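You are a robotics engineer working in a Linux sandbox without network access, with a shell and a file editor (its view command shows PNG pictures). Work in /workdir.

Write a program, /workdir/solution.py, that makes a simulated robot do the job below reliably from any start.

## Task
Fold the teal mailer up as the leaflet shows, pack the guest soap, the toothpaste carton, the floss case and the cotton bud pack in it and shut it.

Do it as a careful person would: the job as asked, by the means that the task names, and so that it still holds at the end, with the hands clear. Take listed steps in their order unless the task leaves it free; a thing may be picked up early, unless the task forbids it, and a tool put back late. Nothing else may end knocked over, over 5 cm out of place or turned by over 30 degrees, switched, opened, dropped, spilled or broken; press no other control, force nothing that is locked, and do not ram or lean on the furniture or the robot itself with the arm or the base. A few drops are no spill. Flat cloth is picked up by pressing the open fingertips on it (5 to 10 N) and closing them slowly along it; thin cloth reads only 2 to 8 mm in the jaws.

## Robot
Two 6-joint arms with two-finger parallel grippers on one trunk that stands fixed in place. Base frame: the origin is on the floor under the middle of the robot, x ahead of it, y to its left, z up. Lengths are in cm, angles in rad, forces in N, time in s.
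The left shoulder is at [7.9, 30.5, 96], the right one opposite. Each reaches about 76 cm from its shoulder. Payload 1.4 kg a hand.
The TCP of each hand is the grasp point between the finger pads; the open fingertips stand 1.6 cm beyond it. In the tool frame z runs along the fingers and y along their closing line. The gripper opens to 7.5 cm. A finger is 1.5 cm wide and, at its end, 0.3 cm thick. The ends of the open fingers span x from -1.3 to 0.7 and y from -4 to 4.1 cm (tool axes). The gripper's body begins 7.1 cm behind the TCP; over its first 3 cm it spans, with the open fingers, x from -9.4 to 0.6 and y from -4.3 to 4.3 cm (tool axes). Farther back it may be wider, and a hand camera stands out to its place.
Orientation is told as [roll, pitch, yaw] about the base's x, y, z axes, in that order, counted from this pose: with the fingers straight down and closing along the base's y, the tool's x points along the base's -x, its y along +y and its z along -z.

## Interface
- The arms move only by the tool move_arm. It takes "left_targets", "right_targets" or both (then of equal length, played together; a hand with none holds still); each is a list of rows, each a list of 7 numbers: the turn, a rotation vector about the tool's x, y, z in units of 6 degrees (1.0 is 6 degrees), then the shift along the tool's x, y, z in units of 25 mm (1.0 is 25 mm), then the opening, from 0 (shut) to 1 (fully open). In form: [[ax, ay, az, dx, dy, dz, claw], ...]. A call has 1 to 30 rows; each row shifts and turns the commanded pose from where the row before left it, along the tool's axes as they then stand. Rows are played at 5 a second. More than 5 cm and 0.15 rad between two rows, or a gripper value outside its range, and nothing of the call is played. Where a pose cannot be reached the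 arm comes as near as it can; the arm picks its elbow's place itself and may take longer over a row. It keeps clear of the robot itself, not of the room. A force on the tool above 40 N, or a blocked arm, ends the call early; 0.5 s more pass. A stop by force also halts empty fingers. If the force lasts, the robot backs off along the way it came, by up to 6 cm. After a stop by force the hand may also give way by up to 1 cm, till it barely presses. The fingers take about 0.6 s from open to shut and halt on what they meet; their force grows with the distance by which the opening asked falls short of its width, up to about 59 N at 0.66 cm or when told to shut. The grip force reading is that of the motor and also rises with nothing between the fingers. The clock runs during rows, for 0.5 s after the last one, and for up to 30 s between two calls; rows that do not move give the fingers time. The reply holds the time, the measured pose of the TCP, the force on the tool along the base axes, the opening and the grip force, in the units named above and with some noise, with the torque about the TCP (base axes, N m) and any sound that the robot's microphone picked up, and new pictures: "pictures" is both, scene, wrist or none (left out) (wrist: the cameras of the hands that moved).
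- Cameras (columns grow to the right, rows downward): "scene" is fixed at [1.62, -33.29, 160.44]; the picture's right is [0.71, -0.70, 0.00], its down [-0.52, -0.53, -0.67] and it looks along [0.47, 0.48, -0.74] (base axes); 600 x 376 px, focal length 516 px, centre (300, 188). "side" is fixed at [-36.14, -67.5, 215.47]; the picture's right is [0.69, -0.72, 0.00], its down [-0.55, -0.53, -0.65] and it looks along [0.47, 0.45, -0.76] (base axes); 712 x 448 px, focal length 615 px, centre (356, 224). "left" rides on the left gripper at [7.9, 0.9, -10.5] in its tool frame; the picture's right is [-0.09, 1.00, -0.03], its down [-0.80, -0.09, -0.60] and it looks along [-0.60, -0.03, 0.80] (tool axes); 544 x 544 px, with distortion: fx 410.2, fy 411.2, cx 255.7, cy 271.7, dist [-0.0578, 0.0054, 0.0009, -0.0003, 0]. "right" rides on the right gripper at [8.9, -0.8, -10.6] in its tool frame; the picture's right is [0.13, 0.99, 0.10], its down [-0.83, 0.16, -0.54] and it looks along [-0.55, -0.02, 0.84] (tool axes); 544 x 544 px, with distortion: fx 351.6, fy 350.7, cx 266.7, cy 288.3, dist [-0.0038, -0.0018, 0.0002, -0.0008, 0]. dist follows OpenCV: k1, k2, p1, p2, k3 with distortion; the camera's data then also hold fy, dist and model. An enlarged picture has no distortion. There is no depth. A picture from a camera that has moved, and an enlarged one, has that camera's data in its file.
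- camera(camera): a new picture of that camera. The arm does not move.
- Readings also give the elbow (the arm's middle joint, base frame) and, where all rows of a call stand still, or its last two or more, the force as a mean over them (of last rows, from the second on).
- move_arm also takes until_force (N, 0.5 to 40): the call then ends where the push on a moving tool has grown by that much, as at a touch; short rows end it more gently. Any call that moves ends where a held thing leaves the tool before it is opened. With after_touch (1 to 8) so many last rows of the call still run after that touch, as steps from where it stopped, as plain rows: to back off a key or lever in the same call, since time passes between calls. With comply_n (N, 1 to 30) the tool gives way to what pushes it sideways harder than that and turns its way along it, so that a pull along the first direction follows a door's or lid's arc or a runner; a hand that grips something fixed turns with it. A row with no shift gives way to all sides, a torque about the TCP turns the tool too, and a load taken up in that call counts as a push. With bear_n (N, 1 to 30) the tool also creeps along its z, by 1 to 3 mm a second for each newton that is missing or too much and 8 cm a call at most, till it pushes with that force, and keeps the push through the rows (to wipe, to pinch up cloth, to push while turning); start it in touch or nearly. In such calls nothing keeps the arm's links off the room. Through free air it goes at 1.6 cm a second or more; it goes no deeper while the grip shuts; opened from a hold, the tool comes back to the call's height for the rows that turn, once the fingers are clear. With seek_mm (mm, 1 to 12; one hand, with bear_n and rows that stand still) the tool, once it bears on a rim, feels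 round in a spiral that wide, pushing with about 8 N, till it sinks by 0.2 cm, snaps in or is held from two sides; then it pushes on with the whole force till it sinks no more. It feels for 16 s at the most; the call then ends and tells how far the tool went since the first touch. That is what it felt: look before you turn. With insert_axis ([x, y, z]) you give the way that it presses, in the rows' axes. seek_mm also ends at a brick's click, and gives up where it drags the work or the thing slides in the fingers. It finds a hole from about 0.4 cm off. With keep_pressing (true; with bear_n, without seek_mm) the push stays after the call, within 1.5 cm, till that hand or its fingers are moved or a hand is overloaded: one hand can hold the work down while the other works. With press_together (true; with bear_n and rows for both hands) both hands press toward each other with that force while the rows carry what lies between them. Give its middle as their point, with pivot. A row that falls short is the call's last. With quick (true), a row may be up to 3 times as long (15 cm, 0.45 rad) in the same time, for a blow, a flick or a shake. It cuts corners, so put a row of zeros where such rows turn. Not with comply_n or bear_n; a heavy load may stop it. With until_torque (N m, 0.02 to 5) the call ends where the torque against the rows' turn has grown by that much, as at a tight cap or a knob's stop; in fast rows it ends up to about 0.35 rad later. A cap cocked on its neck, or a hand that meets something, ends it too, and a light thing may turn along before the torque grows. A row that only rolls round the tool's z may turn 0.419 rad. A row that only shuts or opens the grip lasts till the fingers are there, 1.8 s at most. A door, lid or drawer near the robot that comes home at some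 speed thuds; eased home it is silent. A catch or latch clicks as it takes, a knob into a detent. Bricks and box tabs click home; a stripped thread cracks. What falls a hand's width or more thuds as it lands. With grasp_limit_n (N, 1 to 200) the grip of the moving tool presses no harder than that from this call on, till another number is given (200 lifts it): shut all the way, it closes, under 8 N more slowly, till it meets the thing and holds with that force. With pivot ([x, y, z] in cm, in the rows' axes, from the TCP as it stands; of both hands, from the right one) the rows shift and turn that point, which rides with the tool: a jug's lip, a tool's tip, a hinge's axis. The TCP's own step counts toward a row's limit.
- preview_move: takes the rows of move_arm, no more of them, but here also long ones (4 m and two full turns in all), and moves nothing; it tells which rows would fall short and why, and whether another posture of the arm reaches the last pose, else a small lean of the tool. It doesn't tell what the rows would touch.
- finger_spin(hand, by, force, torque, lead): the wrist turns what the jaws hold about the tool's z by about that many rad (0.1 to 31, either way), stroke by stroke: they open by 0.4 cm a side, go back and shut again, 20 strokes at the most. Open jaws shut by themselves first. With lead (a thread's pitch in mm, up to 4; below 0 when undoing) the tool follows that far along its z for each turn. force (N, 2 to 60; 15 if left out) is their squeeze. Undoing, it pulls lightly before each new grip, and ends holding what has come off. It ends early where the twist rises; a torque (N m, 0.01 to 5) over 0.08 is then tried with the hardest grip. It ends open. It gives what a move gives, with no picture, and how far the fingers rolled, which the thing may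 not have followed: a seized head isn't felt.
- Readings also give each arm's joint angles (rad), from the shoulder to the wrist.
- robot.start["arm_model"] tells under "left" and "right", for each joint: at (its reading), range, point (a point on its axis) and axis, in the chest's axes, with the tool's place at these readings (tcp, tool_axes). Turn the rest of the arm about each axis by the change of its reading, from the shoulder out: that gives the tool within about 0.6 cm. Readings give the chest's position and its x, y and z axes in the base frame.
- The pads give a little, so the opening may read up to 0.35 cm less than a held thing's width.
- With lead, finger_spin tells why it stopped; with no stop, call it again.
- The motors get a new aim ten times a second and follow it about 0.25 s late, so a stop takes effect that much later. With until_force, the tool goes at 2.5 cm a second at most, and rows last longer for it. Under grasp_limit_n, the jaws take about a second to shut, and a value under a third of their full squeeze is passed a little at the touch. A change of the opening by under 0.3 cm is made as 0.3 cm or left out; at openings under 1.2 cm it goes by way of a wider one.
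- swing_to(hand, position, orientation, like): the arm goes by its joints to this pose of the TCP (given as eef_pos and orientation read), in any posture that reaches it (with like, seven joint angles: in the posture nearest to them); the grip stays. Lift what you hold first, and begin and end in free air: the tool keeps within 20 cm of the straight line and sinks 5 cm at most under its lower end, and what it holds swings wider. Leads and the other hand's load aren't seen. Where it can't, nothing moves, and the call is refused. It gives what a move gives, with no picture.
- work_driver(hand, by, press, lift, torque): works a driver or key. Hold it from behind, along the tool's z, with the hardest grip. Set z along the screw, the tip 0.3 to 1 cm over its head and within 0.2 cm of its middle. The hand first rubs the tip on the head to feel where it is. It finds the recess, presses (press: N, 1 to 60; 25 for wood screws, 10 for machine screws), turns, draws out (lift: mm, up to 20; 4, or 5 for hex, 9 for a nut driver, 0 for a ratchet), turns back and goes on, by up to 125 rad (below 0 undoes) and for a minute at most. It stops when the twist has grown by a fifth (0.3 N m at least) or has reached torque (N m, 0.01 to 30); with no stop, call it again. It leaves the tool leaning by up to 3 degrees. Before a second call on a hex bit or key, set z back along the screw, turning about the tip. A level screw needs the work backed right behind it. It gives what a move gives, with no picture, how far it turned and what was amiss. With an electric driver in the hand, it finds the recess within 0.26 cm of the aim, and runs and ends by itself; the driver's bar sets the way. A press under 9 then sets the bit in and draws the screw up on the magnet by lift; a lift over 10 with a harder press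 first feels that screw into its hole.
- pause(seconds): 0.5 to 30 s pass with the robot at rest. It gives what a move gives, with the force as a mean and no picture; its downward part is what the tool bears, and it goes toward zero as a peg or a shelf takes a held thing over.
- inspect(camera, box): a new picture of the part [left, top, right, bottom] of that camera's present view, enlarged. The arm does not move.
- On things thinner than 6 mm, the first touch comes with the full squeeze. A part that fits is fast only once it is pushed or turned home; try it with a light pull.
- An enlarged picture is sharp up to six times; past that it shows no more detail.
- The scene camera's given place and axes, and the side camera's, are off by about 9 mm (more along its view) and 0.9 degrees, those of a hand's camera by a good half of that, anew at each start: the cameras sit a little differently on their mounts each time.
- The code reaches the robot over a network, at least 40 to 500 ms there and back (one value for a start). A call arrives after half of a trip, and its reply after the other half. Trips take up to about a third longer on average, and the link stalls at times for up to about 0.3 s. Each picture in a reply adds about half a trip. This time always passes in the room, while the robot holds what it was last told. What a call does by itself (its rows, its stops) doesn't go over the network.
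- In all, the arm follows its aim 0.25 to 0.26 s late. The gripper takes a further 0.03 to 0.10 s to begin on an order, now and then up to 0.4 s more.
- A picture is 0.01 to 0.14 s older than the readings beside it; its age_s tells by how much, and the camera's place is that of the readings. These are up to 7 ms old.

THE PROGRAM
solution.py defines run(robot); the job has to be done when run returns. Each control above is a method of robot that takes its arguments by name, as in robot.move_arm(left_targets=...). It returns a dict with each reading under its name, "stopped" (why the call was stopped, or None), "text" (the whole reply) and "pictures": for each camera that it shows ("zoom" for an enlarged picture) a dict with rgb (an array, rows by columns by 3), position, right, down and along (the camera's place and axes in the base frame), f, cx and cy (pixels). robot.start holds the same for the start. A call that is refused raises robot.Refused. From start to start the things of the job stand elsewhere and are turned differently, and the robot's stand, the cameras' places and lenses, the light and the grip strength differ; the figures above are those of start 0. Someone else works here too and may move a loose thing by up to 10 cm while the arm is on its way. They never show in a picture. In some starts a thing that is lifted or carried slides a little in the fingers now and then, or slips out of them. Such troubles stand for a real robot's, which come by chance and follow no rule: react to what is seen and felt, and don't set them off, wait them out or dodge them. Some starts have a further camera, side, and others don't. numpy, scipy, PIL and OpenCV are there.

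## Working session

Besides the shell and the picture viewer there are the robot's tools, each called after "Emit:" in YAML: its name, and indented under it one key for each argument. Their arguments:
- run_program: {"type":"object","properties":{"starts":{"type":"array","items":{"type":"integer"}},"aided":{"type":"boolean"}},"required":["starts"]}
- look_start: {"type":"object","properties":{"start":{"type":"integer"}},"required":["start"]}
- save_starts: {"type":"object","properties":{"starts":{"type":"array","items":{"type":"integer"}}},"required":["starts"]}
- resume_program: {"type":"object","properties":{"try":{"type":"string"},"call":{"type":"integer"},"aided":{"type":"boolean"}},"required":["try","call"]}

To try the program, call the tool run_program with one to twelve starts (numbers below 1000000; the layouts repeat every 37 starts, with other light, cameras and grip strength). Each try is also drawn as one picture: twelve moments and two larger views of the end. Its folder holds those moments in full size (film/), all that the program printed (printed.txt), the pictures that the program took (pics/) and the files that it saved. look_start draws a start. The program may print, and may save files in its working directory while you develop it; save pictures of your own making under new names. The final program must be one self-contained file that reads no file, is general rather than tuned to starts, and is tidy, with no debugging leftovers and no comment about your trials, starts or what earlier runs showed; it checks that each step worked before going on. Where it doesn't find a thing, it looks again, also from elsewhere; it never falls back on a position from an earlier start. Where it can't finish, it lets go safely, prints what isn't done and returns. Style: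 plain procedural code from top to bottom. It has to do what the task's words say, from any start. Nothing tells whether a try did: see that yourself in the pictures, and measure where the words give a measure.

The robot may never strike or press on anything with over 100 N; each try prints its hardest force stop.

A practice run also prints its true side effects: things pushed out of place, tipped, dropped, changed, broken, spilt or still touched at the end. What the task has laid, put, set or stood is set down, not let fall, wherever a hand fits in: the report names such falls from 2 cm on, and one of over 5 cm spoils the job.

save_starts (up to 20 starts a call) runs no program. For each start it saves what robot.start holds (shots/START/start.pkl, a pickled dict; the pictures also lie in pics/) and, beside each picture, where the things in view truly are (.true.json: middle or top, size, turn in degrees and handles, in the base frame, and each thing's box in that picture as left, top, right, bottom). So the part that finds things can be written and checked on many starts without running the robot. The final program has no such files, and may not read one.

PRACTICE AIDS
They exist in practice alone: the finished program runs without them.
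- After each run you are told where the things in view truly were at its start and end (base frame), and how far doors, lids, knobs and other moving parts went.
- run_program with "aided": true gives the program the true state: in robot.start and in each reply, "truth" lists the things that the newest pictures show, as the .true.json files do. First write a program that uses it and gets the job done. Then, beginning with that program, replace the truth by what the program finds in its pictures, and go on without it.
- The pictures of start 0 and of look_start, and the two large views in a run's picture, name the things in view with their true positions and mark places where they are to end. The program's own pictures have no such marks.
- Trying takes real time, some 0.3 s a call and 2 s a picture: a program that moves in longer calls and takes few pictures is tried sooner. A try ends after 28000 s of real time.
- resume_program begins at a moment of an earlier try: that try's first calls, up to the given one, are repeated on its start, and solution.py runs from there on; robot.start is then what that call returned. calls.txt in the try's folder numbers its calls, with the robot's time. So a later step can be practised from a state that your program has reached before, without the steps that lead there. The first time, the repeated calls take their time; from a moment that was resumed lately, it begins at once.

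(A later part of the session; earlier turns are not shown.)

```bash
cd /workdir && cat src/50_model.py src/55_room.py src/70_touch.py
```

```text
# ---------------------------------------------------------------- the mailer
# Its frame lies in the middle of the floor panel: x to its right, y to its back, z up.

HALF = 0.15  # half the board's thickness


def mirrored(points):
    return points + [(-x, y) for x, y in points[::-1]]


def cut_panels():
    """For each panel: its parent, a point of its crease, the way it extends from there, and its outline when flat."""
    panels = {
        "floor": (None, (0, 0), (0, 1), mirrored([(10.33, -5.9), (10.33, 5.9)])),
        "front": ("floor", (0, -5.9), (0, -1), mirrored([(0.55, -11.05), (0.95, -11.45), (1.1, -12.0), (10.12, -12.0), (10.12, -5.9)])),
        "back": ("floor", (0, 5.9), (0, 1), mirrored([(10.12, 5.9), (10.12, 12.0)])),
        "lid": ("back", (0, 12.0), (0, 1), mirrored([(9.34, 12.0), (9.34, 23.53)])),
        "flap": ("lid", (0, 23.45), (0, 1), mirrored([(8.82, 23.45), (8.82, 26.8), (8.65, 27.64), (8.18, 28.36), (7.46, 28.83), (6.62, 29.0)]))}
    ear = [(9.98, 6.23), (15.17, 6.23), (15.59, 6.64), (15.59, 10.24), (13.1, 11.62), (9.98, 11.85)]
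    wing = [(9.2, 12.28), (9.95, 12.38), (11.0, 12.86), (12.0, 13.68), (12.85, 14.65), (13.7, 15.85), (14.49, 17.17), (14.49, 21.0), (9.2, 22.9)]
    for side, s in (("right ", 1), ("left ", -1)):
        for name, parent, crease, outline in (
                ("front ear", "front", 9.98, [(x, -y) for x, y in ear]), ("back ear", "back", 9.98, ear),
                ("outer", "floor", 10.33, [(10.33, -6.04), (16.58, -6.04), (16.58, 6.04), (10.33, 6.04)]),
                ("rim", side + "outer", 16.42, [(16.42, -5.66), (17.1, -5.64), (17.1, 5.64), (16.42, 5.66)]),
                ("inner", side + "rim", 17.1, [(17.1, -5.64), (23.16, -5.34), (23.16, 5.34), (17.1, 5.64)]),
                ("wing", "lid", 9.2, wing)):
            panels[side + name] = (parent, (s * crease, 0), (s, 0), [(s * x, y) for x, y in outline])
    return {name: SimpleNamespace(parent=parent, crease=np.array([*crease, 0.0]), way=np.array([*way, 0.0]), outline=np.array(outline, float))
            for name, (parent, crease, way, outline) in panels.items()}


PANELS = cut_panels()


def panel_poses(box, angles):
    """For each panel, the pose that takes its flat coordinates to the base frame."""
    poses = {}
    for name, panel in PANELS.items():
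        R = turn(cross(panel.way, UP), angles.get(name, 0.0))
        poses[name] = poses[panel.parent] @ pose(R, panel.crease - R @ panel.crease) if panel.parent else box
    return poses


def border(outline, gap=0.5):
    """Points along an outline, with the outward direction at each."""
    sign = np.sign(np.sum(outline[:, 0] * np.roll(outline[:, 1], -1) - outline[:, 1] * np.roll(outline[:, 0], -1)))
    points, normals = [], []
    for a, b in zip(outline, np.roll(outline, -1, 0)):
        count = max(1, int(np.linalg.norm(b - a) / gap))
        points += [(*(a + (i + 0.5) / count * (b - a)), 0.0) for i in range(count)]
        normals += [sign * unit([b[1] - a[1], a[0] - b[0], 0])] * count
    return np.array(points), np.array(normals)


def within(outline, point):
    return cv2.pointPolygonTest(outline.astype(np.float32), (float(point[0]), float(point[1])), False) >= 0


def blank_border():
    points, normals = map(np.concatenate, zip(*[border(panel.outline) for panel in PANELS.values()]))
    free = np.array([not any(within(panel.outline, p) for panel in PANELS.values()) for p in points + 0.6 * normals])
    tab = (np.abs(points[:, 0]) > 23) & (np.abs(np.abs(points[:, 1]) - 3.1) < 1.4)
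    return points[free & ~tab] + HALF * UP, normals[free & ~tab]


BLANK, BLANK_OUT = blank_border()


# ---------------------------------------------------------------- keeping clear

FINGER_CUTS = [(1.6, -0.7, 0.22), (-1.0, -3.1, 0.65), (-3.5, -5.5, 1.55), (-5.3, -9.4, 2.3)]  # z, back edge, thickness
BODY_BALLS = np.array([(x, y, -8.0, 1.5) for x in (-8.1, -4.4, -0.7) for y in (-3.1, 0, 3.1)] + [(-4.4, 0, z, 3.1) for z in (-11, -14, -17)]
                      + [(x, 0, -12.6, 0.8) for x in (0, 2, 4, 6)] + [(9.0, 0, -11.8, 2.0)])
WRIST_BALLS = np.array([(3.5, 0, 0, 3.2), (7.0, 0, 0, 3.5), (6.5, 0, -2.5, 2.9), (0.5, 1.2, -5.5, 3.6), (0.5, -1.2, -5.5, 3.6)])


def finger_balls():
    z = np.array([1.45, 0.7, -0.2, -1.2, -2.4, -3.7, -5.2])
    back, thick = (np.interp(-z, [-cut[0] for cut in FINGER_CUTS], [cut[i] for cut in FINGER_CUTS]) for i in (1, 2))
    return np.array([(x, t / 2, h, t / 2) for h, b, t in zip(z, back, thick)
                     for x in np.linspace(b + t / 2, 0.55 - t / 2, 2 + int(-b / 2))])


FINGER_BALLS = finger_balls()


def arm_balls(hand, q, opening):
    """Balls (x, y, z, radius) that fill an arm; those of the fingers come first."""
    arm = S.arm[hand]
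    T, axes, points = chain(arm, q + arm.error[6:12])
    finger = FINGER_BALLS + (0, 3.75 * opening, 0, 0)
    gripper = np.vstack([finger, finger * (1, -1, 1, 1), BODY_BALLS])
    wrist, out = apply(T, (-4.4, 0, -16.6)), axes[4] * arm.side
    down = unit(wrist - points[3] - out * (out @ (wrist - points[3])))
    links = [(*(a + t * (b - a)), 3.8) for a, b in ((points[3], points[2]), (points[2], points[1])) for t in np.linspace(0, 1, 6)]
    balls = np.vstack([np.c_[apply(T, gripper[:, :3]), gripper[:, 3]],
                       np.c_[WRIST_BALLS[:, :3] @ np.array([out, cross(down, out), down]) + wrist, WRIST_BALLS[:, 3]], links])
    balls[:, :3] = apply(mount(arm, arm.error), balls[:, :3])
    return balls


def panel_gaps(balls, poses):
    """For each panel, how far the nearest of some balls is from it."""
    gaps = {}
    for name, T in poses.items():
        p, outline = (balls[:, :3] - T[:3, 3]) @ T[:3, :3], PANELS[name].outline
        beside = np.maximum(0, np.maximum(outline.min(0) - p[:, :2], p[:, :2] - outline.max(0)))
        gaps[name] = (np.sqrt((beside ** 2).sum(1) + p[:, 2] ** 2) - balls[:, 3]).min() - HALF
    return gaps


def ball_gap(a, b):
    return (np.linalg.norm(a[:, None, :3] - b[None, :, :3], axis=2) - a[:, None, 3] - b[None, :, 3]).min()


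def other(hand):
    return HANDS[hand == "left"]


def gaps(hand, q, opening):
    """How far an arm is from the mailer, the other arm, the things on the table, the leaflet and the trunk."""
    balls, mate = arm_balls(hand, q, opening), S.arm[other(hand)]
    near = balls[:-6]
    return np.array([min(panel_gaps(near, panel_poses(S.box, S.angles)).values()),
                     ball_gap(balls, arm_balls(other(hand), mate.aim_joints, mate.grip)),
                     (near[:, 2] - near[:, 3]).min() - S.table - 2.5,
                     (np.maximum(62 - near[:, 0], near[:, 2] - S.table - 34) - near[:, 3]).min(),
                     (np.maximum(near[:, 0] - 12, near[:, 2] - 104) - near[:, 3]).min()])


def free_way(hand, begin, end, opening, need):
    count = 2 + int(np.abs((end - begin) * (45, 45, 35, 25, 20, 13)).max() / 2.5)
    return all((gaps(hand, begin + (end - begin) * t, opening) >= need).all()
               for t in sorted(np.linspace(0, 1, count + 1)[1:-1], key=lambda t: abs(t - 0.5)))


def travel(hand, goal, grip=None, rest=0):
    """Move a hand to motor angles on a way that is clear of everything."""
    arm, rng = S.arm[hand], np.random.default_rng(0)
    begin, opening = arm.aim_joints, arm.grip if grip is None else grip
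    wide = max(opening, arm.grip)
    need = np.minimum(2.0, np.minimum(gaps(hand, begin, wide), gaps(hand, goal, wide)) - 0.3)
    ways = [[goal]]
    for spread in np.repeat([0.15, 0.3, 0.5], 40):
        lifted = [np.clip(q + rng.normal((-0.4 * spread, -spread, 0, 0, 0, 0), spread), *(arm.limits + (0.05, -0.05)).T) for q in (begin, goal)]
        ways += [[(lifted[0] + lifted[1]) / 2, goal], lifted + [goal]]
    for way in ways:
        if all(q[2] > 0.45 and (gaps(hand, q, wide) >= need).all() for q in way[:-1]) and all(
                free_way(hand, a, b, wide, need) for a, b in zip([begin] + way, way)):
            track = [q for a, b in zip([begin] + way, way) for q in joint_track(arm, a, b)] + [goal] * rest
            if not play({hand: [(q, opening) for q in track]}):
                raise Failed(f"the {hand} arm was stopped on its way: {S.halt}")
            return
    raise Failed(f"there is no clear way for the {hand} arm")


def reach(hand, target, grip=None, back=5.0):
    """Bring a hand to a pose; it comes the last centimetres along its fingers."""
    q, room = posture(hand, target @ pose(p=(0, 0, -back)))
    if room < 0:
        raise Failed(f"the {hand} hand cannot reach {np.round(target[:3, 3], 1)}")
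    travel(hand, q, grip)
    go(hand, target, pace=1.5)


def withdraw(hand, back=5.0, grip=None):
    """Draw a hand back along its fingers."""
    go(hand, where(hand) @ pose(p=(0, 0, -back)), pace=1.5, grip=grip)


# ---------------------------------------------------------------- working on the mailer with a fingertip

CREASE_MOMENT = 1.0  # N cm that a centimetre of crease resists with


def at(x, y, z):
    """The point at x, y of the mailer's frame and z above the table."""
    return apply(S.box, (x, y, z - HALF))


def bearing_of(v):
    return math.degrees(math.atan2(v[1], v[0]))


def stance(facing, lean=0.0, toward=0.0):
    """A tool's axes, with the headings counted in the mailer's frame."""
    return S.box[:3, :3] @ tool((0, 0, 0), facing, lean, toward)[:3, :3]


def flat_on(hand, place, push, lean):
    """A tool's axes with the flat of its fingers toward a push, leaning into it."""
    toward = bearing_of(push)
    return tool(place, toward + 90 * np.sign(wrap(bearing_of(place - S.arm[hand].points[0]) - toward)), lean, toward)[:3, :3]


def placed(R, place, point=TIP):
    return pose(R, place - R @ point)


def tip_of(hand, point=TIP):
    return apply(where(hand), point)


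class Hinge:
    """A place on a panel's crease, and directions about it."""

    def __init__(self, name, along=0.0):
        panel = PANELS[name]
        parent = panel_poses(S.box, S.angles)[panel.parent]
        axis = np.abs(cross(UP, panel.way))
        self.centre = apply(parent, panel.crease + along * axis)
        self.flat, self.normal = parent[:3, :3] @ panel.way, parent[:3, 2]
        self.length = ((panel.outline - panel.crease[:2]) @ panel.way[:2]).max()
        self.moment = CREASE_MOMENT * np.ptp(panel.outline @ axis[:2])

    def out(self, angle):
        return math.cos(math.radians(angle)) * self.flat + math.sin(math.radians(angle)) * self.normal

    def spot(self, angle, radius, inside=-0.35):
        return self.centre + radius * self.out(angle) + inside * self.out(angle + 90)

    def polar(self, place, low=-90):
        a, b = (place - self.centre) @ self.flat, (place - self.centre) @ self.normal
        return math.hypot(a, b), (math.degrees(math.atan2(b, a)) - low) % 360 + low


def span(begin, end, step=12.0):
    return np.linspace(begin, end, 1 + max(1, math.ceil(abs(end - begin) / step)))[1:]


def pin(hand, R, place, force):
    """Hold the mailer down with shut fingertips."""
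    T = placed(R, place)
    reach(hand, shifted(T, UP), 0.0)
    go(hand, T, bearing_on(hand, T, -force * UP), pace=0.8)
    S.pin = SimpleNamespace(hand=hand, pose=T, force=force)


def braced(push):
    """The aim of the pinning hand that takes its share of a sideways push."""
    return bearing_on(S.pin.hand, S.pin.pose, -S.pin.force * UP - 0.5 * push * (1, 1, 0))


def unpin():
    hand, T = S.pin.hand, where(S.pin.hand)
    go(hand, T, shifted(T, 0.7 * UP), pace=1.2)
    withdraw(hand, 5)


def prise_once(hand, hinge, length, push, top):
    """Press a pad against a flat panel's edge and lift it by friction. Tells whether it got to the angle top."""
    R = flat_on(hand, hinge.spot(0, length), -hinge.flat, 11)
    pad = np.array([TIP[0], 3.8 * np.sign(R[:, 1] @ hinge.flat), TIP[2]])

    def aim(place, force):
        return bearing_on(hand, placed(R, place, pad), force, pad)

    edge = hinge.spot(0, length, -HALF)
    reach(hand, placed(R, edge + 1.3 * hinge.flat + UP, pad), 1.0, 3)
    go(hand, aim(edge + 1.3 * hinge.flat, -3 * UP), aim(edge, -3 * UP - 3 * hinge.flat), pace=0.4, rest=1)
    length = min(length + 0.3, hinge.polar(tip_of(hand, pad))[0])
    follow({hand: [aim(hinge.spot(0, length, -HALF), -3 * UP - push * hinge.flat)], S.pin.hand: [braced(-push * hinge.flat)]}, pace=0.6)
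    angle, extra, held = 0.0, 0.0, True
    for _ in range(25):
        press = push * np.interp(angle, (16, 30), (1, 0.7))
        lift = hinge.moment / length * np.interp(angle, (0, 13, 25), (0.6, 1.35, 1.1)) + extra
        go(hand, aim(hinge.spot(angle + 4, length, 0), lift * hinge.out(angle + 90) - press * hinge.out(angle + 2)), pace=0.25)
        before, (radius, angle) = angle, hinge.polar(tip_of(hand, pad))
        held = radius > 0.9 * length - 0.6
        extra += np.clip(0.15 * (3.5 - (angle - before)), -0.8, 0.6) * 6 / length
        if angle > top or not held:
            break
    print('   prise', _, round(angle), round(radius, 1), round(extra, 1))
    lowered = [aim(hinge.spot(a, length, 0), -hinge.out(a)) for a in span(angle, 0.4 * angle)] if held else []
    follow({hand: lowered + [placed(R, hinge.spot(0.4 * angle, length, 0) + 2 * hinge.flat + UP * (not held), pad)],
            S.pin.hand: [braced(0 * UP)]}, pace=0.8)
    withdraw(hand, 3)
    return held


def push_round(hand, hinge, axes, begin, end, radius, inside=-0.35, wait=0.0, steep=0.0):
    """Turn a panel with a fingertip on its outer face, and let it spring back. axes(angle) are the tool's axes."""
    def aim(angle, share):
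        place = hinge.spot(angle, radius, inside)
        r, a = hinge.polar(place)
        return bearing_on(hand, placed(axes(angle), place), share * hinge.moment / r * (hinge.out(a + 90) - steep * hinge.out(a)))

    go(hand, aim(begin, 0), aim(begin + 4, 0.5), *[aim(a, 1.1) for a in span(begin + 4, end)], pace=max(0.7, radius / 10), rest=1)
    lead = end
    for _ in range(3):
        short = wrap(hinge.polar(hinge.spot(end, radius, inside))[1] - hinge.polar(tip_of(hand))[1])
        print('   short', round(short), np.round(hinge.polar(tip_of(hand)), 1), S.box[:3, :3].T @ S.reply[hand + '_ft_force'])
        if short < 3:
            break
        lead += min(short, 12)
        go(hand, aim(lead, 1.1), pace=0.7, rest=1)
    if wait:
        call("pause", seconds=wait)
    look('over')
    go(hand, *[aim(a, 0) for a in span(end, 0.5 * end - 14)], pace=max(1.2, radius / 7))
```

```bash
cd /workdir && cat src/40_see.py src/60_calib.py
```

```text
# ---------------------------------------------------------------- cameras

def camera_pose(picture):
    return pose(orthonormal(np.array([picture["right"], picture["down"], picture["along"]]).T), picture["position"])


def project(lens, camera, X):
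    c = (np.asarray(X, float) - camera[:3, 3]) @ camera[:3, :3]
    z = np.maximum(c[..., 2], 0.5)
    x, y = c[..., 0] / z, c[..., 1] / z
    if lens.get("dist") is not None:
        k1, k2, p1, p2, k3 = lens["dist"]
        r2 = np.minimum(x * x + y * y, 2.0)
        d = 1 + r2 * (k1 + r2 * (k2 + r2 * k3))
        x, y = x * d + 2 * p1 * x * y + p2 * (r2 + 2 * x * x), y * d + p1 * (r2 + 2 * y * y) + 2 * p2 * x * y
    return np.stack([lens["f"] * x + lens["cx"] - 0.5, lens.get("fy", lens["f"]) * y + lens["cy"] - 0.5], -1)


def hand_hulls(opening):
    """Corner points of the convex pieces of a gripper, in its tool frame."""
    cuts = [(1.6, -0.7, 0.22), (-1.0, -3.1, 0.65), (-3.5, -5.5, 1.55), (-5.3, -9.4, 2.3), (-6.6, -9.4, 2.3)]
    hulls = [[(x, s * (opening / 2 + y), z) for z, back, thick in pair for x in (back, 0.6) for y in (0, thick)]
             for s in (1, -1) for pair in zip(cuts, cuts[1:])]
    hulls.append([(x, y, z) for x in (-9.4, 0.7) for y in (-4.4, 4.4) for z in (-6.2, -9.5)])
    return [np.array(hull, float) for hull in hulls]


def cover(lens, camera, hulls, grow):
    """Mask of what some convex pieces cover in a picture."""
    mask = np.zeros(lens["rgb"].shape[:2], np.uint8)
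    for hull in hulls:
        if ((hull - camera[:3, 3]) @ camera[:3, 2]).max() > 1:
            cv2.fillConvexPoly(mask, cv2.convexHull(np.clip(project(lens, camera, hull), -9999, 9999).astype(np.int32)), 1)
    return cv2.dilate(mask, np.ones((2 * grow + 1, 2 * grow + 1), np.uint8)) > 0


def smooth(rgb, sigma):
    return cv2.GaussianBlur(rgb.astype(np.float32), (0, 0), sigma)


def teal_mask(rgb):
    r, g, b = cv2.split(smooth(rgb, 1.0))
    return (g - r > 0.17 * (g + r) + 2) & (b < 1.35 * g) & (b > 0.6 * g)


def sample(image, uv, outside=0.0):
    return map_coordinates(image, [uv[..., 1], uv[..., 0]], order=1, cval=outside)


def find_steps(image, uv, normals, reach):
    """Places near uv where the image falls most steeply along the normals, and by how much."""
    t = np.arange(-reach - 1, reach + 1.01, 0.5)
    values = sample(image, uv[:, None] + t[None, :, None] * normals[:, None], np.nan)
    fall, t = np.nan_to_num(values[:, :-4] - values[:, 4:]), t[2:-2]
    best = np.argmax(fall * (1 - 0.3 * (t / reach) ** 2), 1)
    i, k = np.clip(best, 1, len(t) - 2), np.arange(len(uv))
    a, b, c = fall[k, i - 1], fall[k, i], fall[k, i + 1]
    shift = t[i] + 0.25 * np.clip((a - c) / np.minimum(a - 2 * b + c, -1e-6), -2, 2)
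    return uv + shift[:, None] * normals, np.where(best == i, b, 0)


def edge_normals(lens, camera, X, along, outward):
    uv = project(lens, camera, X)
    tangent = project(lens, camera, X + 0.05 * along) - uv
    normals = np.c_[tangent[:, 1], -tangent[:, 0]] / (np.linalg.norm(tangent, axis=1)[:, None] + 1e-9)
    return uv, normals * np.sign(np.sum(normals * (project(lens, camera, X + 0.05 * outward) - uv), 1))[:, None]


def hidden(mask, uv):
    return sample(mask.astype(np.float32), uv, 1.0) > 0.01


# ---------------------------------------------------------------- the flat blank as a calibration target

def shift_scores(image, inside, outside, shifts):
    return (sample(image, inside[None] + shifts[:, None]) - sample(image, outside[None] + shifts[:, None])).sum(1)


def fit_blank(picture, camera, blocked, search):
    """Pose of a camera in the flat blank's frame, refined from a guess that may be some pixels off, and its covariance."""
    r, g, _ = cv2.split(smooth(picture["rgb"], 0.7))
    teal, along = teal_mask(picture["rgb"]), np.cross(UP, BLANK_OUT)
    if (teal & ~blocked).sum() < 800:
        return None
    level = np.median((g - r)[teal])
    if search:
        vote = cv2.GaussianBlur(np.where(blocked, 0, np.where(teal, 1, -1)).astype(np.float32), (0, 0), 2)
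        shifts = np.array([(a, b) for a in range(-search, search + 1, 4) for b in range(-search, search + 1, 4)])
        guesses = []
        for roll in (-6, -3, 0, 3, 6):
            rolled = camera @ pose(turn(UP, roll))
            uv, n = edge_normals(picture, rolled, BLANK[::2], along[::2], BLANK_OUT[::2])
            scores = shift_scores(vote, uv - 7 * n, uv + 7 * n, shifts)
            du, dv = shifts[scores.argmax()] / picture["f"]
            guesses.append((scores.max(), rolled @ pose(rot([dv, -du, 0]))))
        camera = max(guesses, key=lambda guess: guess[0])[1]
    guess, prior = camera, np.diag([0.3] * 3 + [120.0] * 3)
    for reach in (16, 12, 8, 6, 4, 3, 3):
        uv, n = edge_normals(picture, camera, BLANK, along, BLANK_OUT)
        found, fall = find_steps(g - r, uv, n, reach)
        seen = ~hidden(blocked, found) & (apply(inv(camera), BLANK)[:, 2] > 3)
        k = seen & (fall > 0.2 * level)
        if k.sum() < 40:
            return None
        for _ in range(3):
            miss = np.sum((project(picture, camera, BLANK[k]) - found[k]) * n[k], 1)
            J = np.array([np.sum((project(picture, camera @ nudge(e), BLANK[k]) - found[k]) * n[k], 1) - miss
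                          for e in np.eye(6) * 1e-4]).T / 1e-4
            weight = 1 / (1 + (5 * miss / reach) ** 2)
            information = J.T @ (J * weight[:, None]) + prior
            camera = camera @ nudge(-np.linalg.solve(information, J.T @ (weight * miss) + prior @ offset(inv(guess) @ camera)))
    good = (np.abs(miss) < 0.8).sum()
    if good < 40 or good < 0.55 * seen.sum():
        return None
    return camera, 0.5 * np.linalg.inv(information), good


def top_view(picture, camera, image, height, corner, size, cell):
    """An image of a camera as it lies on a level plane; x runs along the rows, y along the columns."""
    x, y = np.meshgrid(corner[0] + cell * np.arange(size[0]), corner[1] + cell * np.arange(size[1]), indexing="ij")
    uv = project(picture, camera, np.stack([x, y, np.full_like(x, height)], -1)).astype(np.float32)
    return cv2.remap(image, uv[..., 0], uv[..., 1], cv2.INTER_LINEAR)


def search_blank(picture, camera, height):
    """Rough pose of the flat blank in a picture of a fixed camera."""
    cell, corner, half = 0.6, np.array([-20.0, -85.0]), 56
    vote = top_view(picture, camera, np.where(teal_mask(picture["rgb"]), 1, -0.6).astype(np.float32), height, corner, (230, 284), cell)
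    best = -np.inf, None
    for yaw in range(0, 360, 3):
        shape = np.zeros((2 * half + 1, 2 * half + 1), np.uint8)
        for panel in PANELS.values():
            cv2.fillPoly(shape, [np.round((panel.outline @ turn(UP, yaw)[:2, :2].T)[:, ::-1] / cell + half).astype(np.int32)], 1)
        halo = cv2.dilate(shape, np.ones((9, 9), np.uint8))
        scores = cv2.matchTemplate(vote, 2.0 * shape.astype(np.float32) - halo, cv2.TM_CCORR)
        if scores.max() > best[0]:
            x, y = corner + cell * (np.array(np.unravel_index(scores.argmax(), scores.shape)) + half)
            best = scores.max(), upright(x, y, height, yaw)
    return best[1]


def finger_edges():
    """Points on the open fingertips' outline as the hand's camera sees it, with the edges' directions."""
    points, along, outward = [], [], []
    for s in (1, -1):
        corners = np.array([(0.55, s * 4.39, -1.0), (0.55, s * 3.97, 1.6), (0.55, s * 3.75, 1.6), (-0.7, s * 3.75, 1.6), (-3.1, s * 3.75, -1.0)])
        for a, b, out, places in zip(corners, corners[1:], ((0, s, 0), (1, 0, 1), (0, -s, 0), (0, -s, 0)),
                                     (np.linspace(0.3, 0.92, 8), np.linspace(0.25, 0.65, 5), np.linspace(0.25, 0.85, 5), np.linspace(0.1, 0.6, 4))):
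            points += [a + t * (b - a) for t in places]
            along += [unit(b - a)] * len(places)
            outward += [unit(out)] * len(places)
    return np.array(points), np.array(along), np.array(outward)


def find_fingertips(arm, pictures):
    """Match the open fingertips' outline, which stays dark in all of a hand's pictures."""
    gray = smooth(np.max([p["rgb"].max(2) for p in pictures], 0), 0.6)
    points, along, outward = finger_edges()
    uv, normals = edge_normals(pictures[0], arm.seat, points, along, outward)
    shifts = np.array([(a, b) for a in range(-45, 46) for b in range(-45, 46)], float)
    dark = -np.log(np.minimum(gray, 2.2 * np.median(sample(gray, uv + (0, 70) - 12 * normals))) + 5)
    found, fall = np.zeros_like(uv), np.zeros(len(uv))
    for finger in (points[:, 1] > 0, points[:, 1] < 0):
        u, n = uv[finger], normals[finger]
        shift = shifts[shift_scores(dark, u - 2 * n, u + 2 * n, shifts).argmax()]
        found[finger], fall[finger] = find_steps(-gray, u + shift, n, 3)
    arm.tips = points[fall > 4], found[fall > 4], normals[fall > 4]


def arm_misfit(arm, error, places):
    """How badly a set of errors explains what the hand's camera saw."""
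    seat = arm.seat @ nudge(error[16:])
    misfit = [(error - ERROR_MEAN) / ERROR_SPREAD]
    for view in arm.views:
        predicted = inv(places[view.place]) @ true_pose(arm, view.joints, error, view.load) @ seat
        misfit.append(view.weight @ offset(inv(view.camera) @ predicted))
    if arm.tips is not None:
        points, found, normals = arm.tips
        misfit.append(np.sum((project(arm.lens, seat, points) - found) * normals, 1))
    return np.concatenate(misfit)


def calibrate():
    """Fit both arms' errors, the table's height and each place at which the blank was seen."""
    count, size = len(S.places), len(ERROR_MEAN)
    before = np.array([(T[0, 3], T[1, 3], yaw_of(T)) for T in S.places])

    def unpack(x):
        return [upright(a, b, x[-1], yaw) for a, b, yaw in x[2 * size:-1].reshape(count, 3)]

    def misfit(x):
        places = unpack(x)
        return np.concatenate([arm_misfit(S.arm[hand], x[i * size:(i + 1) * size], places) for i, hand in enumerate(HANDS)]
                              + [(x[2 * size:-1] - before.ravel()) / 5, [(x[-1] - S.rough_height) / 1.0]])

    x = np.concatenate([S.arm[hand].error for hand in HANDS] + [before.ravel(), [S.places[-1][2, 3]]])
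    scale = np.concatenate([ERROR_SPREAD, ERROR_SPREAD, np.ones(3 * count + 1)])
    for robust in (False, True):
        x = least_squares(misfit, x, x_scale=scale, loss="soft_l1" if robust else "linear", f_scale=2.0, max_nfev=5).x
    for i, hand in enumerate(HANDS):
        S.arm[hand].error = x[i * size:(i + 1) * size]
    S.places = unpack(x)
    S.box, S.table = S.places[-1], x[-1] - HALF
    for fixed in S.fixed.values():
        if fixed.in_blank is not None:
            fixed.pose = S.places[fixed.place] @ fixed.in_blank


def hand_camera(hand):
    arm = S.arm[hand]
    return where(hand) @ arm.seat @ nudge(arm.error[16:])


def shoot(name):
    return call("camera", camera=name)["pictures"][name]


def view_blank(hand, search):
    """Take a picture of the flat blank with a hand's camera and keep what it tells of the arm."""
    arm, picture = S.arm[hand], shoot(hand)
    blocked = cover(picture, arm.seat, hand_hulls(width(hand)), 16)
    fit = fit_blank(picture, inv(S.places[-1]) @ hand_camera(hand), blocked, search)
    if fit is not None:
        joints = motor_angles(hand)
        covariance = fit[1] + np.diag([0.06 ** 2] * 3 + [math.radians(0.12) ** 2] * 3)
        arm.views.append(SimpleNamespace(camera=fit[0], weight=np.linalg.cholesky(np.linalg.inv(covariance)).T,
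                                         joints=joints, load=gravity_load(arm, joints), place=len(S.places) - 1))
    return picture


def park_joints(hand):
    side = S.arm[hand].side
    return posture(hand, tool((30, 44 * side, 97), 20 * side))[0]


def park(*hands, grip=1.0):
    swing({hand: park_joints(hand) for hand in hands}, {hand: grip for hand in hands})


def find_blank():
    """Find the flat blank in the fixed cameras, which also tells how these truly stand."""
    found = []
    for name, fixed in S.fixed.items():
        picture = shoot(name)
        fixed.picture = picture
        guess = search_blank(picture, fixed.pose, S.rough_height)
        fit = fit_blank(picture, inv(guess) @ fixed.pose, np.zeros(picture["rgb"].shape[:2], bool), 0)
        if fit is not None:
            fixed.in_blank, fixed.place = fit[0], len(S.places)
            found.append((fit[2], guess))
    if not found:
        return False
    S.places.append(max(found, key=lambda f: f[0])[1])
    S.box = S.places[-1]
    return True


def viewing_postures(hand, count, rng):
    """Varied postures from which a hand's camera sees much of the blank."""
    arm, centre, candidates = S.arm[hand], apply(S.box, (0, 6, 0)), []
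    bearing = math.degrees(math.atan2(centre[1] - arm.points[0][1], centre[0] - arm.points[0][0]))
    border_points = apply(S.box, BLANK[::4])
    for _ in range(1500):
        R = tool((0, 0, 0), bearing + rng.uniform(-95, 95), rng.uniform(0, 50), bearing + rng.uniform(-110, 110))[:3, :3]
        eye = centre + np.r_[rng.uniform(-9, 9, 2), 0] - rng.uniform(26, 46) * (R @ unit([-0.35, 0, 0.94]))
        T = pose(R, eye - R @ arm.seat[:3, 3])
        uv = project(arm.lens, T @ arm.seat, border_points)
        visible = np.mean((uv.min(1) > 10) & (uv[:, 0] < 534) & (uv[:, 1] < 290))
        if T[2, 3] > centre[2] + 11 and 22 < T[0, 3] < 50 and T[1, 3] * arm.side > -12 and visible > 0.5:
            q, room = posture(hand, T)
            if room > 0.1:
                candidates.append(q)
                if len(candidates) >= 8 * count:
                    break
    chosen = []
    while candidates and len(chosen) < count:
        known = chosen + [view.joints for view in arm.views] or [arm.aim_joints]
        chosen.append(candidates.pop(int(np.argmax([min(np.linalg.norm((q - k) * (2, 1, 1, 1, 1, 0.6)) for k in known) for q in candidates]))))
    ordered = [arm.aim_joints]
    while chosen:
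        ordered.append(chosen.pop(int(np.argmin([np.abs(q - ordered[-1]).max() for q in chosen]))))
    return ordered[1:]


def survey(count):
    """Look at the flat blank from several postures of each arm, and calibrate the arms on it."""
    rng = np.random.default_rng(len(S.places))
    for hand in HANDS:
        arm, pictures = S.arm[hand], []
        for q in viewing_postures(hand, count, rng):
            swing({hand: q}, {hand: 1.0}, rest=2)
            pictures.append(view_blank(hand, 24 if arm.tips is not None else 56))
        if arm.tips is None and pictures:
            find_fingertips(arm, pictures)
        park(hand)
    calibrate()


def begin(robot):
    start = robot.start
    S.robot, S.reply, S.halt = robot, start, None
    S.arm = {hand: new_arm(start, hand) for hand in HANDS}
    for hand, arm in S.arm.items():
        arm.lens = start["pictures"][hand]
        arm.seat = inv(arm.aim) @ camera_pose(arm.lens)
    S.fixed = {name: SimpleNamespace(pose=camera_pose(picture), stated=camera_pose(picture), in_blank=None)
               for name, picture in start["pictures"].items() if name not in HANDS}
    S.places, S.rough_height, S.angles = [], 74.0, {}
```

```bash
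cd /workdir && cat src/90_dev.py dev/lib.py dev/off.py dev/k5.py dev/x14.py dev/x15.py dev/pics.py dev/trace.py
```

```text
# ---------------------------------------------------------------- dev harness
import pickle, base64, zlib, traceback, os
np.set_printoptions(precision=2, suppress=True, linewidth=200)
DEV = SimpleNamespace(n=0, log=[], snaps={})
SHORT = {'front wall': 'front', 'back wall': 'back', 'tuck flap': 'flap', 'lid': 'lid'}
for _s in ('left ', 'right '):
    SHORT.update({_s + a: _s + b for a, b in (('front ear', 'front ear'), ('back ear', 'back ear'), ('outer wall', 'outer'), ('wall top', 'rim'), ('inner wall', 'inner'), ('lid wing', 'wing'))})
def _slim(o):
    if isinstance(o, dict): return {k: (np.zeros(v.shape, np.uint8) if k == 'rgb' else _slim(v)) for k, v in o.items()}
    if isinstance(o, SimpleNamespace): return SimpleNamespace(**_slim(vars(o)))
    if isinstance(o, list): return [_slim(v) for v in o]
    return o
def state(): return _slim({k: v for k, v in vars(S).items() if k != 'robot'})
def call(name, **arguments):
    DEV.n += 1
    reply = getattr(S.robot, name)(**arguments)
    if "left_eef_pos" in reply:
        S.reply = reply
        if reply['stopped'] or any('reach' in k for k in reply): print('  !!', DEV.n, reply['stopped'], [str(reply[k])[:200] for k in reply if 'reach' in k])
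        extra = [f'{k}: {reply[k]}' for k in reply if any(w in k for w in ('sound', 'hear', 'microphone'))]
        if extra: print('  ~~', DEV.n, extra)
    e = dict(n=DEV.n, name=name, reply=reply if not reply.get('pictures') else dict(reply), last={k: v for k, v in S.reply.items() if k != 'pictures'}, aim={h: a.aim_joints for h, a in S.arm.items()})
    if reply.get('pictures'):
        e['state'] = {k: v for k, v in state().items() if k != 'reply'}
        e['reply']['pictures'] = {c: dict(p, rgb=None, png=cv2.imencode('.png', p['rgb'])[1]) for c, p in reply['pictures'].items()}
    DEV.log.append(e); DEV.last = reply
    return reply
def mark(tag):
    DEV.snaps[tag] = (DEV.n, zlib.compress(pickle.dumps(state())))
    print(f'== {tag}: call {DEV.n} t={S.reply["time_s"]}')
def truth(r=None):
    r = r or DEV.last
    t = r.get('truth') or []
    m = [x for x in t if x['name'] == 'teal mailer']
    return (m[0] if m else None), {SHORT[x['name'][12:]]: x['now'] for x in t if 'now' in x}
def peek(tag='', cam='scene', at=None, size=26, only=None):
    if cam in S.fixed:
        fx = S.fixed[cam]; p = fx.picture; H, W = p['rgb'].shape[:2]
        c = apply(S.box, (0, 3, 3) if at is None else at)
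        u = project(p, fx.pose, c); r = p['f'] * size / np.linalg.norm(c - fx.pose[:3, 3])
        box = [int(max(0, u[0] - r)), int(max(0, u[1] - r * H / W)), int(min(W, u[0] + r)), int(min(H, u[1] + r * H / W))]
        r = call('inspect', camera=cam, box=box)
    else: r = call('camera', camera=cam)
    m, a = truth(r); DEV.log[-1]['tag'] = tag
    print(f'[{DEV.n}] {tag}', m and (m['centre'], m['yaw'], m['tilt']), {k: v for k, v in a.items() if abs(v) > 1.5 or k in (only or ())})
    return m, a
def show(hand, tag=''):
    T, A = where(hand), aimed(hand); t = apply(T, TIP)
    print(f'   {tag} {hand[0]} tip', apply(inv(S.box), t) + [0, 0, HALF], 'lag', S.box[:3, :3].T @ (t - apply(A, TIP)), np.degrees(rotvec(T[:3, :3] @ A[:3, :3].T)), 'F', S.box[:3, :3].T @ S.reply[hand + '_ft_force'], 'w', width(hand))
def run(robot):
    try:
        if RESUME:
            DEV.n = RESUME[0]; vars(S).update(pickle.loads(zlib.decompress(base64.b64decode(RESUME[1])))); S.robot = robot
            if 'left_eef_pos' in robot.start: S.reply = robot.start
            DEV.last = robot.start
            if not hasattr(S, 'angles'): S.angles = {}
        main(robot)
    except Exception:
        print(traceback.format_exc()[-1500:])
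    finally:
        pickle.dump(DEV.log, open('log.pkl', 'wb')); pickle.dump(DEV.snaps, open('snaps.pkl', 'wb'))
def P(x, y, z): return apply(S.box, (x, y, z - HALF))
def V(x, y, z): return S.box[:3, :3] @ np.array([x, y, z], float)
def mt(x, y, z, facing, lean=0, toward=0, point=TIP):
    y0 = yaw_of(S.box); return tool(P(x, y, z), facing + y0, lean, toward + y0, point)
def cheat(tag='', at=None, size=22, cam=None, only=None):
    cam = cam or max(S.fixed, key=lambda c: seen_share(c, apply(S.box, (0, 3, 3) if at is None else at)))
    m, a = peek(tag, cam, at, size, only)
    if m:
        if not hasattr(S, 'gauge'): S.gauge = S.box[:3, 3] - m['centre']
        S.box = upright(m['centre'][0] + S.gauge[0], m['centre'][1] + S.gauge[1], S.box[2, 3], m['yaw'])
    S.angles.update(a); return a
def seen_share(c, X):
    b = np.vstack([arm_balls(h, S.arm[h].aim_joints, S.arm[h].grip) for h in HANDS]); e = S.fixed[c].pose[:3, 3]
    pts = X + np.array([(i, j, 0) for i in (-8, 0, 8) for j in (-8, 0, 8)]); d = pts - e; d /= np.linalg.norm(d, axis=1)[:, None]
    v = b[:, :3] - e; t = v @ d.T
    return (np.sqrt(np.maximum((v * v).sum(1)[:, None] - t * t, 0)) > b[:, 3:]).all(0).sum()
def clear(hand, tag=''):
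    arm = S.arm[hand]; q = motor_angles(hand); b = arm_balls(hand, q, arm.grip)
    g = panel_gaps(b[2 * len(FINGER_BALLS):], panel_poses(S.box, S.angles)); k = min(g, key=g.get)
    print(f'   {tag} {hand[0]} body-{k} {g[k]:.1f} mate {gaps(hand, q, arm.grip)[1]:.1f} room {solve(arm, aimed(hand), q)[1]:.2f}')
def look(tag='', at=None, size=22): return cheat(tag, at, size)
def force(hand): return S.box[:3, :3].T @ S.reply[hand + '_ft_force']
def prise(hand, name, along, push, top, length=None, watch=None):
    for _ in range(4):
        hinge = Hinge(name, along)
        prise_once(hand, hinge, length or hinge.length, push, top); look('prised')
        if sum(S.angles.get(n, 0) for n in watch or [name]) > 9: return
    raise Failed('prise')
def fold_up(hand, name, along, end, wait=0, lean=48):
    hinge = Hinge(name, along); L = hinge.length; R = flat_on(hand, hinge.spot(0, 4), -hinge.flat, lean)
    a0 = S.angles[name]; z = max(0.5, (L - 1.7) * math.sin(math.radians(a0)) - 0.5)
    reach(hand, placed(R, hinge.spot(0, L + 1.2, z)), 0.0, 2); go(hand, placed(R, hinge.spot(0, L - 0.7, z)), pace=0.8)
    push_round(hand, hinge, lambda a: R, a0, end, L - 1.7, wait=wait); withdraw(hand, 4); look(name)
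def carry(target):
    for _ in range(4):
        if abs(wrap(yaw_of(target) - yaw_of(S.box))) < 7 and np.linalg.norm((target[:3, 3] - S.box[:3, 3])[:2]) < 2.5: return
        best = None
        for hand in HANDS:
            for sign in (1, -1):
                hinge = Hinge('flap', 0); a = S.angles['flap']; z, y = -hinge.out(a), sign * hinge.out(a + 90)
                G = placed(np.c_[cross(y, z), y, z], hinge.spot(a, 2.8, 0)); rel = inv(S.box) @ G
                q, room = posture(hand, G @ pose(p=(0, 0, -5))); share = 0
                if room < 0.1 or gaps(hand, q, 0.5)[4] < 1: continue
                for t in np.linspace(0, 1, 11):
                    q, room = solve(S.arm[hand], blend(S.box, target, t) @ rel, q)
                    if room < 0.15 or gaps(hand, q, 0)[4] < 1: break
                    share = t
                print('   option', hand, sign, share)
                if best is None or share > best[0]: best = share, hand, rel
        share, hand, rel = best
        park(other(hand)); reach(hand, S.box @ rel, 0.5); set_grip(hand, 0.0, grasp_limit_n=20); print('w', width(hand))
        way = [blend(S.box, target, t) for t in np.linspace(0, share, 9)]
        go(hand, *[shifted(T @ rel, 0.6 * UP) for T in way], way[-1] @ rel, pace=1.2, rest=2); S.box = way[-1]
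        set_grip(hand, 0.5, grasp_limit_n=200); withdraw(hand); look('carried')
import sys,glob,pickle,zlib,itertools
RESUME=None
exec(''.join(open(f).read() for f in sorted(glob.glob('/workdir/src/*.py')))+open('/workdir/dev/lib.py').read())
def load(run,tag):
    d=glob.glob(f'/workdir/runs/{run}*')[0]; n,b=pickle.load(open(d+'/snaps.pkl','rb'))[tag]; vars(S).update(pickle.loads(zlib.decompress(b)))
def score(hand,T,states,skip=('floor',),grip=0.0,mate=None):
    q,room=posture(hand,T)
    if room<0: return -9,room,''
    b=arm_balls(hand,q,grip); best=(99,'')
    nf=2*len(FINGER_BALLS)
    for a in states:
        P_=panel_poses(S.box,a)
        g=panel_gaps(b[:-6],{k:v for k,v in P_.items() if k not in skip}); g.update({k+'*':v for k,v in panel_gaps(b[nf:-6],{k:v for k,v in P_.items() if k in skip}).items()})
        k=min(g,key=g.get)
        if g[k]<best[0]: best=(g[k],k)
    t=(b[nf:,2]-b[nf:,3]).min()-S.table
    if t<best[0]: best=(t,'table')
    t=(np.maximum(b[:-6,0]-12,b[:-6,2]-104)-b[:-6,3]).min()
    if t<best[0]: best=(t,'trunk')
    if mate is not None:
        t=min(ball_gap(b,m) for m in mate)
        if t<best[0]: best=(t,'mate')
    return best[0],room,best[1]
def search(hand,tips,states,skip=('floor',),facings=range(0,360,20),leans=(0,15,25,35,45),towards=range(0,360,30),top=8,**k):
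    out=[]
    for tip in tips:
        for f in facings:
            for l in leans:
                for t in (towards if l else (0,)):
                    g,room,w=score(hand,mt(*tip,f,l,t),states,skip,**k)
                    if room>0.15: out.append((round(float(g),1),round(float(room),2),w,tip,f,l,t))
    out.sort(reverse=True)
    for o in out[:top]: print(o)
exec(open('/workdir/dev/off.py').read()); load('018','A'); S.box=upright(41,7,S.box[2,3],180)
for top in (105,118):
  print(top); search('left',[(x,y,0.45) for x in (4,8) for y in (-3,-1.5,0)],[dict(front=82,back=t,lid=5) for t in range(85,top+1,4)],facings=range(90,260,30),leans=(10,20,25,30,35,45),towards=range(60,211,30),top=5)
print('front flat'); search('left',[(x,y,0.45) for x in (4,) for y in (-5,)],[dict(back=t,lid=5,flap=50) for t in range(100,141,5)],facings=range(90,260,30),leans=(45,50,55,58),towards=range(60,211,15),top=5)
def main(robot):
    look('start'); park('left')
    F, B = 'left', 'right'
    pin(B, stance(210, 40, -90), at(3, 1, 0.45), 23)
    prise(F, 'front', 3, 14, 36); unpin(); park(B)
    pin(F, stance(150, 42, 90), at(2, 15, 0.45), 23)
    prise(B, 'flap', 2, 14, 36)
    fold_up(B, 'flap', 2, 95)
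    unpin(); mark('flap')
    pin(F, stance(180, 54, 90), at(3, -2.5, 0.45), 17); clear(F)
    b = math.radians(S.angles['flap']); hinge = Hinge('back', 3); R = flat_on(B, at(3, 24, 0), -hinge.flat, 40)
    r, h = 17.55 + 1.2 * math.cos(b) + 0.35 * math.sin(b), 1.2 * math.sin(b) - 0.35 * math.cos(b)
    reach(B, placed(R, at(3, 29.5, 0.8)), 0.0, 2); go(B, placed(R, at(3, 26, 0.8)), pace=1)
    push_round(B, hinge, lambda a: R, 0, 80, r, h, steep=1.5); look('half'); mark('half')
    R = flat_on(B, at(3, 12, 0), -hinge.flat, 50); a0 = S.angles['back']
    go(B, placed(R, hinge.spot(a0, 19, -4)), placed(R, hinge.spot(a0 + 12, 9.5, -0.5)), pace=1.5)
    push_round(B, hinge, lambda a: R, a0 + 15, 141, 9.5, wait=10); clear(F); withdraw(B); look('back')
    unpin(); look('free'); mark('back')
def main(robot):
    look('start'); 
    travel('left', park_joints('left')); travel('right', park_joints('right'))
    carry(upright(42, 0, S.box[2, 3], -90))
    travel('left', park_joints('left')); travel('right', park_joints('right'))
    look('end'); mark('C')
import sys,glob,pickle,cv2,numpy as np
sys.path.insert(0,'/workdir')
from mont import mont
d=sorted(glob.glob(f'/workdir/runs/{sys.argv[1]}*'))[-1]; L=pickle.load(open(d+'/log.pkl','rb'))
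cols=int(sys.argv[2]) if len(sys.argv)>2 else 4; sc=float(sys.argv[3]) if len(sys.argv)>3 else 0.7
sel=[int(a) for a in sys.argv[4:]]
ims=[];lab=[]
for e in L:
    for c,p in (e['reply'].get('pictures') or {}).items():
        if len(sel)==2 and not sel[0]<=e['n']<=sel[1]: continue
        if len(sel) not in(0,2) and e['n'] not in sel: continue
        if not sel and 'tag' not in e: continue
        im=cv2.imdecode(p['png'],1)[...,::-1].astype(np.float32); im=np.clip(im*min(2.2,215/np.percentile(im,98)),0,255).astype(np.uint8)
        ims.append(np.ascontiguousarray(im)); lab.append(f"{e['n']} {e.get('tag',c)}")
mont(ims,'/workdir/m.png',cols,sc,lab)
import sys,glob,pickle,numpy as np
exec(''.join(open(f).read() for f in sorted(glob.glob('/workdir/src/[0-8]*.py'))))
np.set_printoptions(precision=2,suppress=True,linewidth=200)
d=sorted(glob.glob(f'/workdir/runs/{sys.argv[1]}*'))[-1]; L=pickle.load(open(d+'/log.pkl','rb'))
h=sys.argv[2]; a,b=int(sys.argv[3]),int(sys.argv[4])
sts=[e for e in L if 'state' in e]
for e in L:
    if not a<=e['n']<=b or e['name']!='move_arm': continue
    st=([x for x in sts if x['n']<=e['n']] or sts)[-1 if any(x['n']<=e['n'] for x in sts) else 0]['state']; arm=st['arm'][h]; r=e['last']; B=st['box']
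    q=solve_chain(arm,read_pose(r,h),np.array(r[h+'_joint angles'])[JOINTS])[0]
    T,A=true_pose(arm,q),true_pose(arm,e['aim'][h]); t=apply(T,TIP)
    print(e['n'],r['time_s'],'tip',apply(inv(B),t)+[0,0,HALF],'lag',B[:3,:3].T@(t-apply(A,TIP)),'F',B[:3,:3].T@r[h+'_ft_force'],'w',r[h+'_gripper_width'],'dq',np.degrees(q-e['aim'][h]))
```

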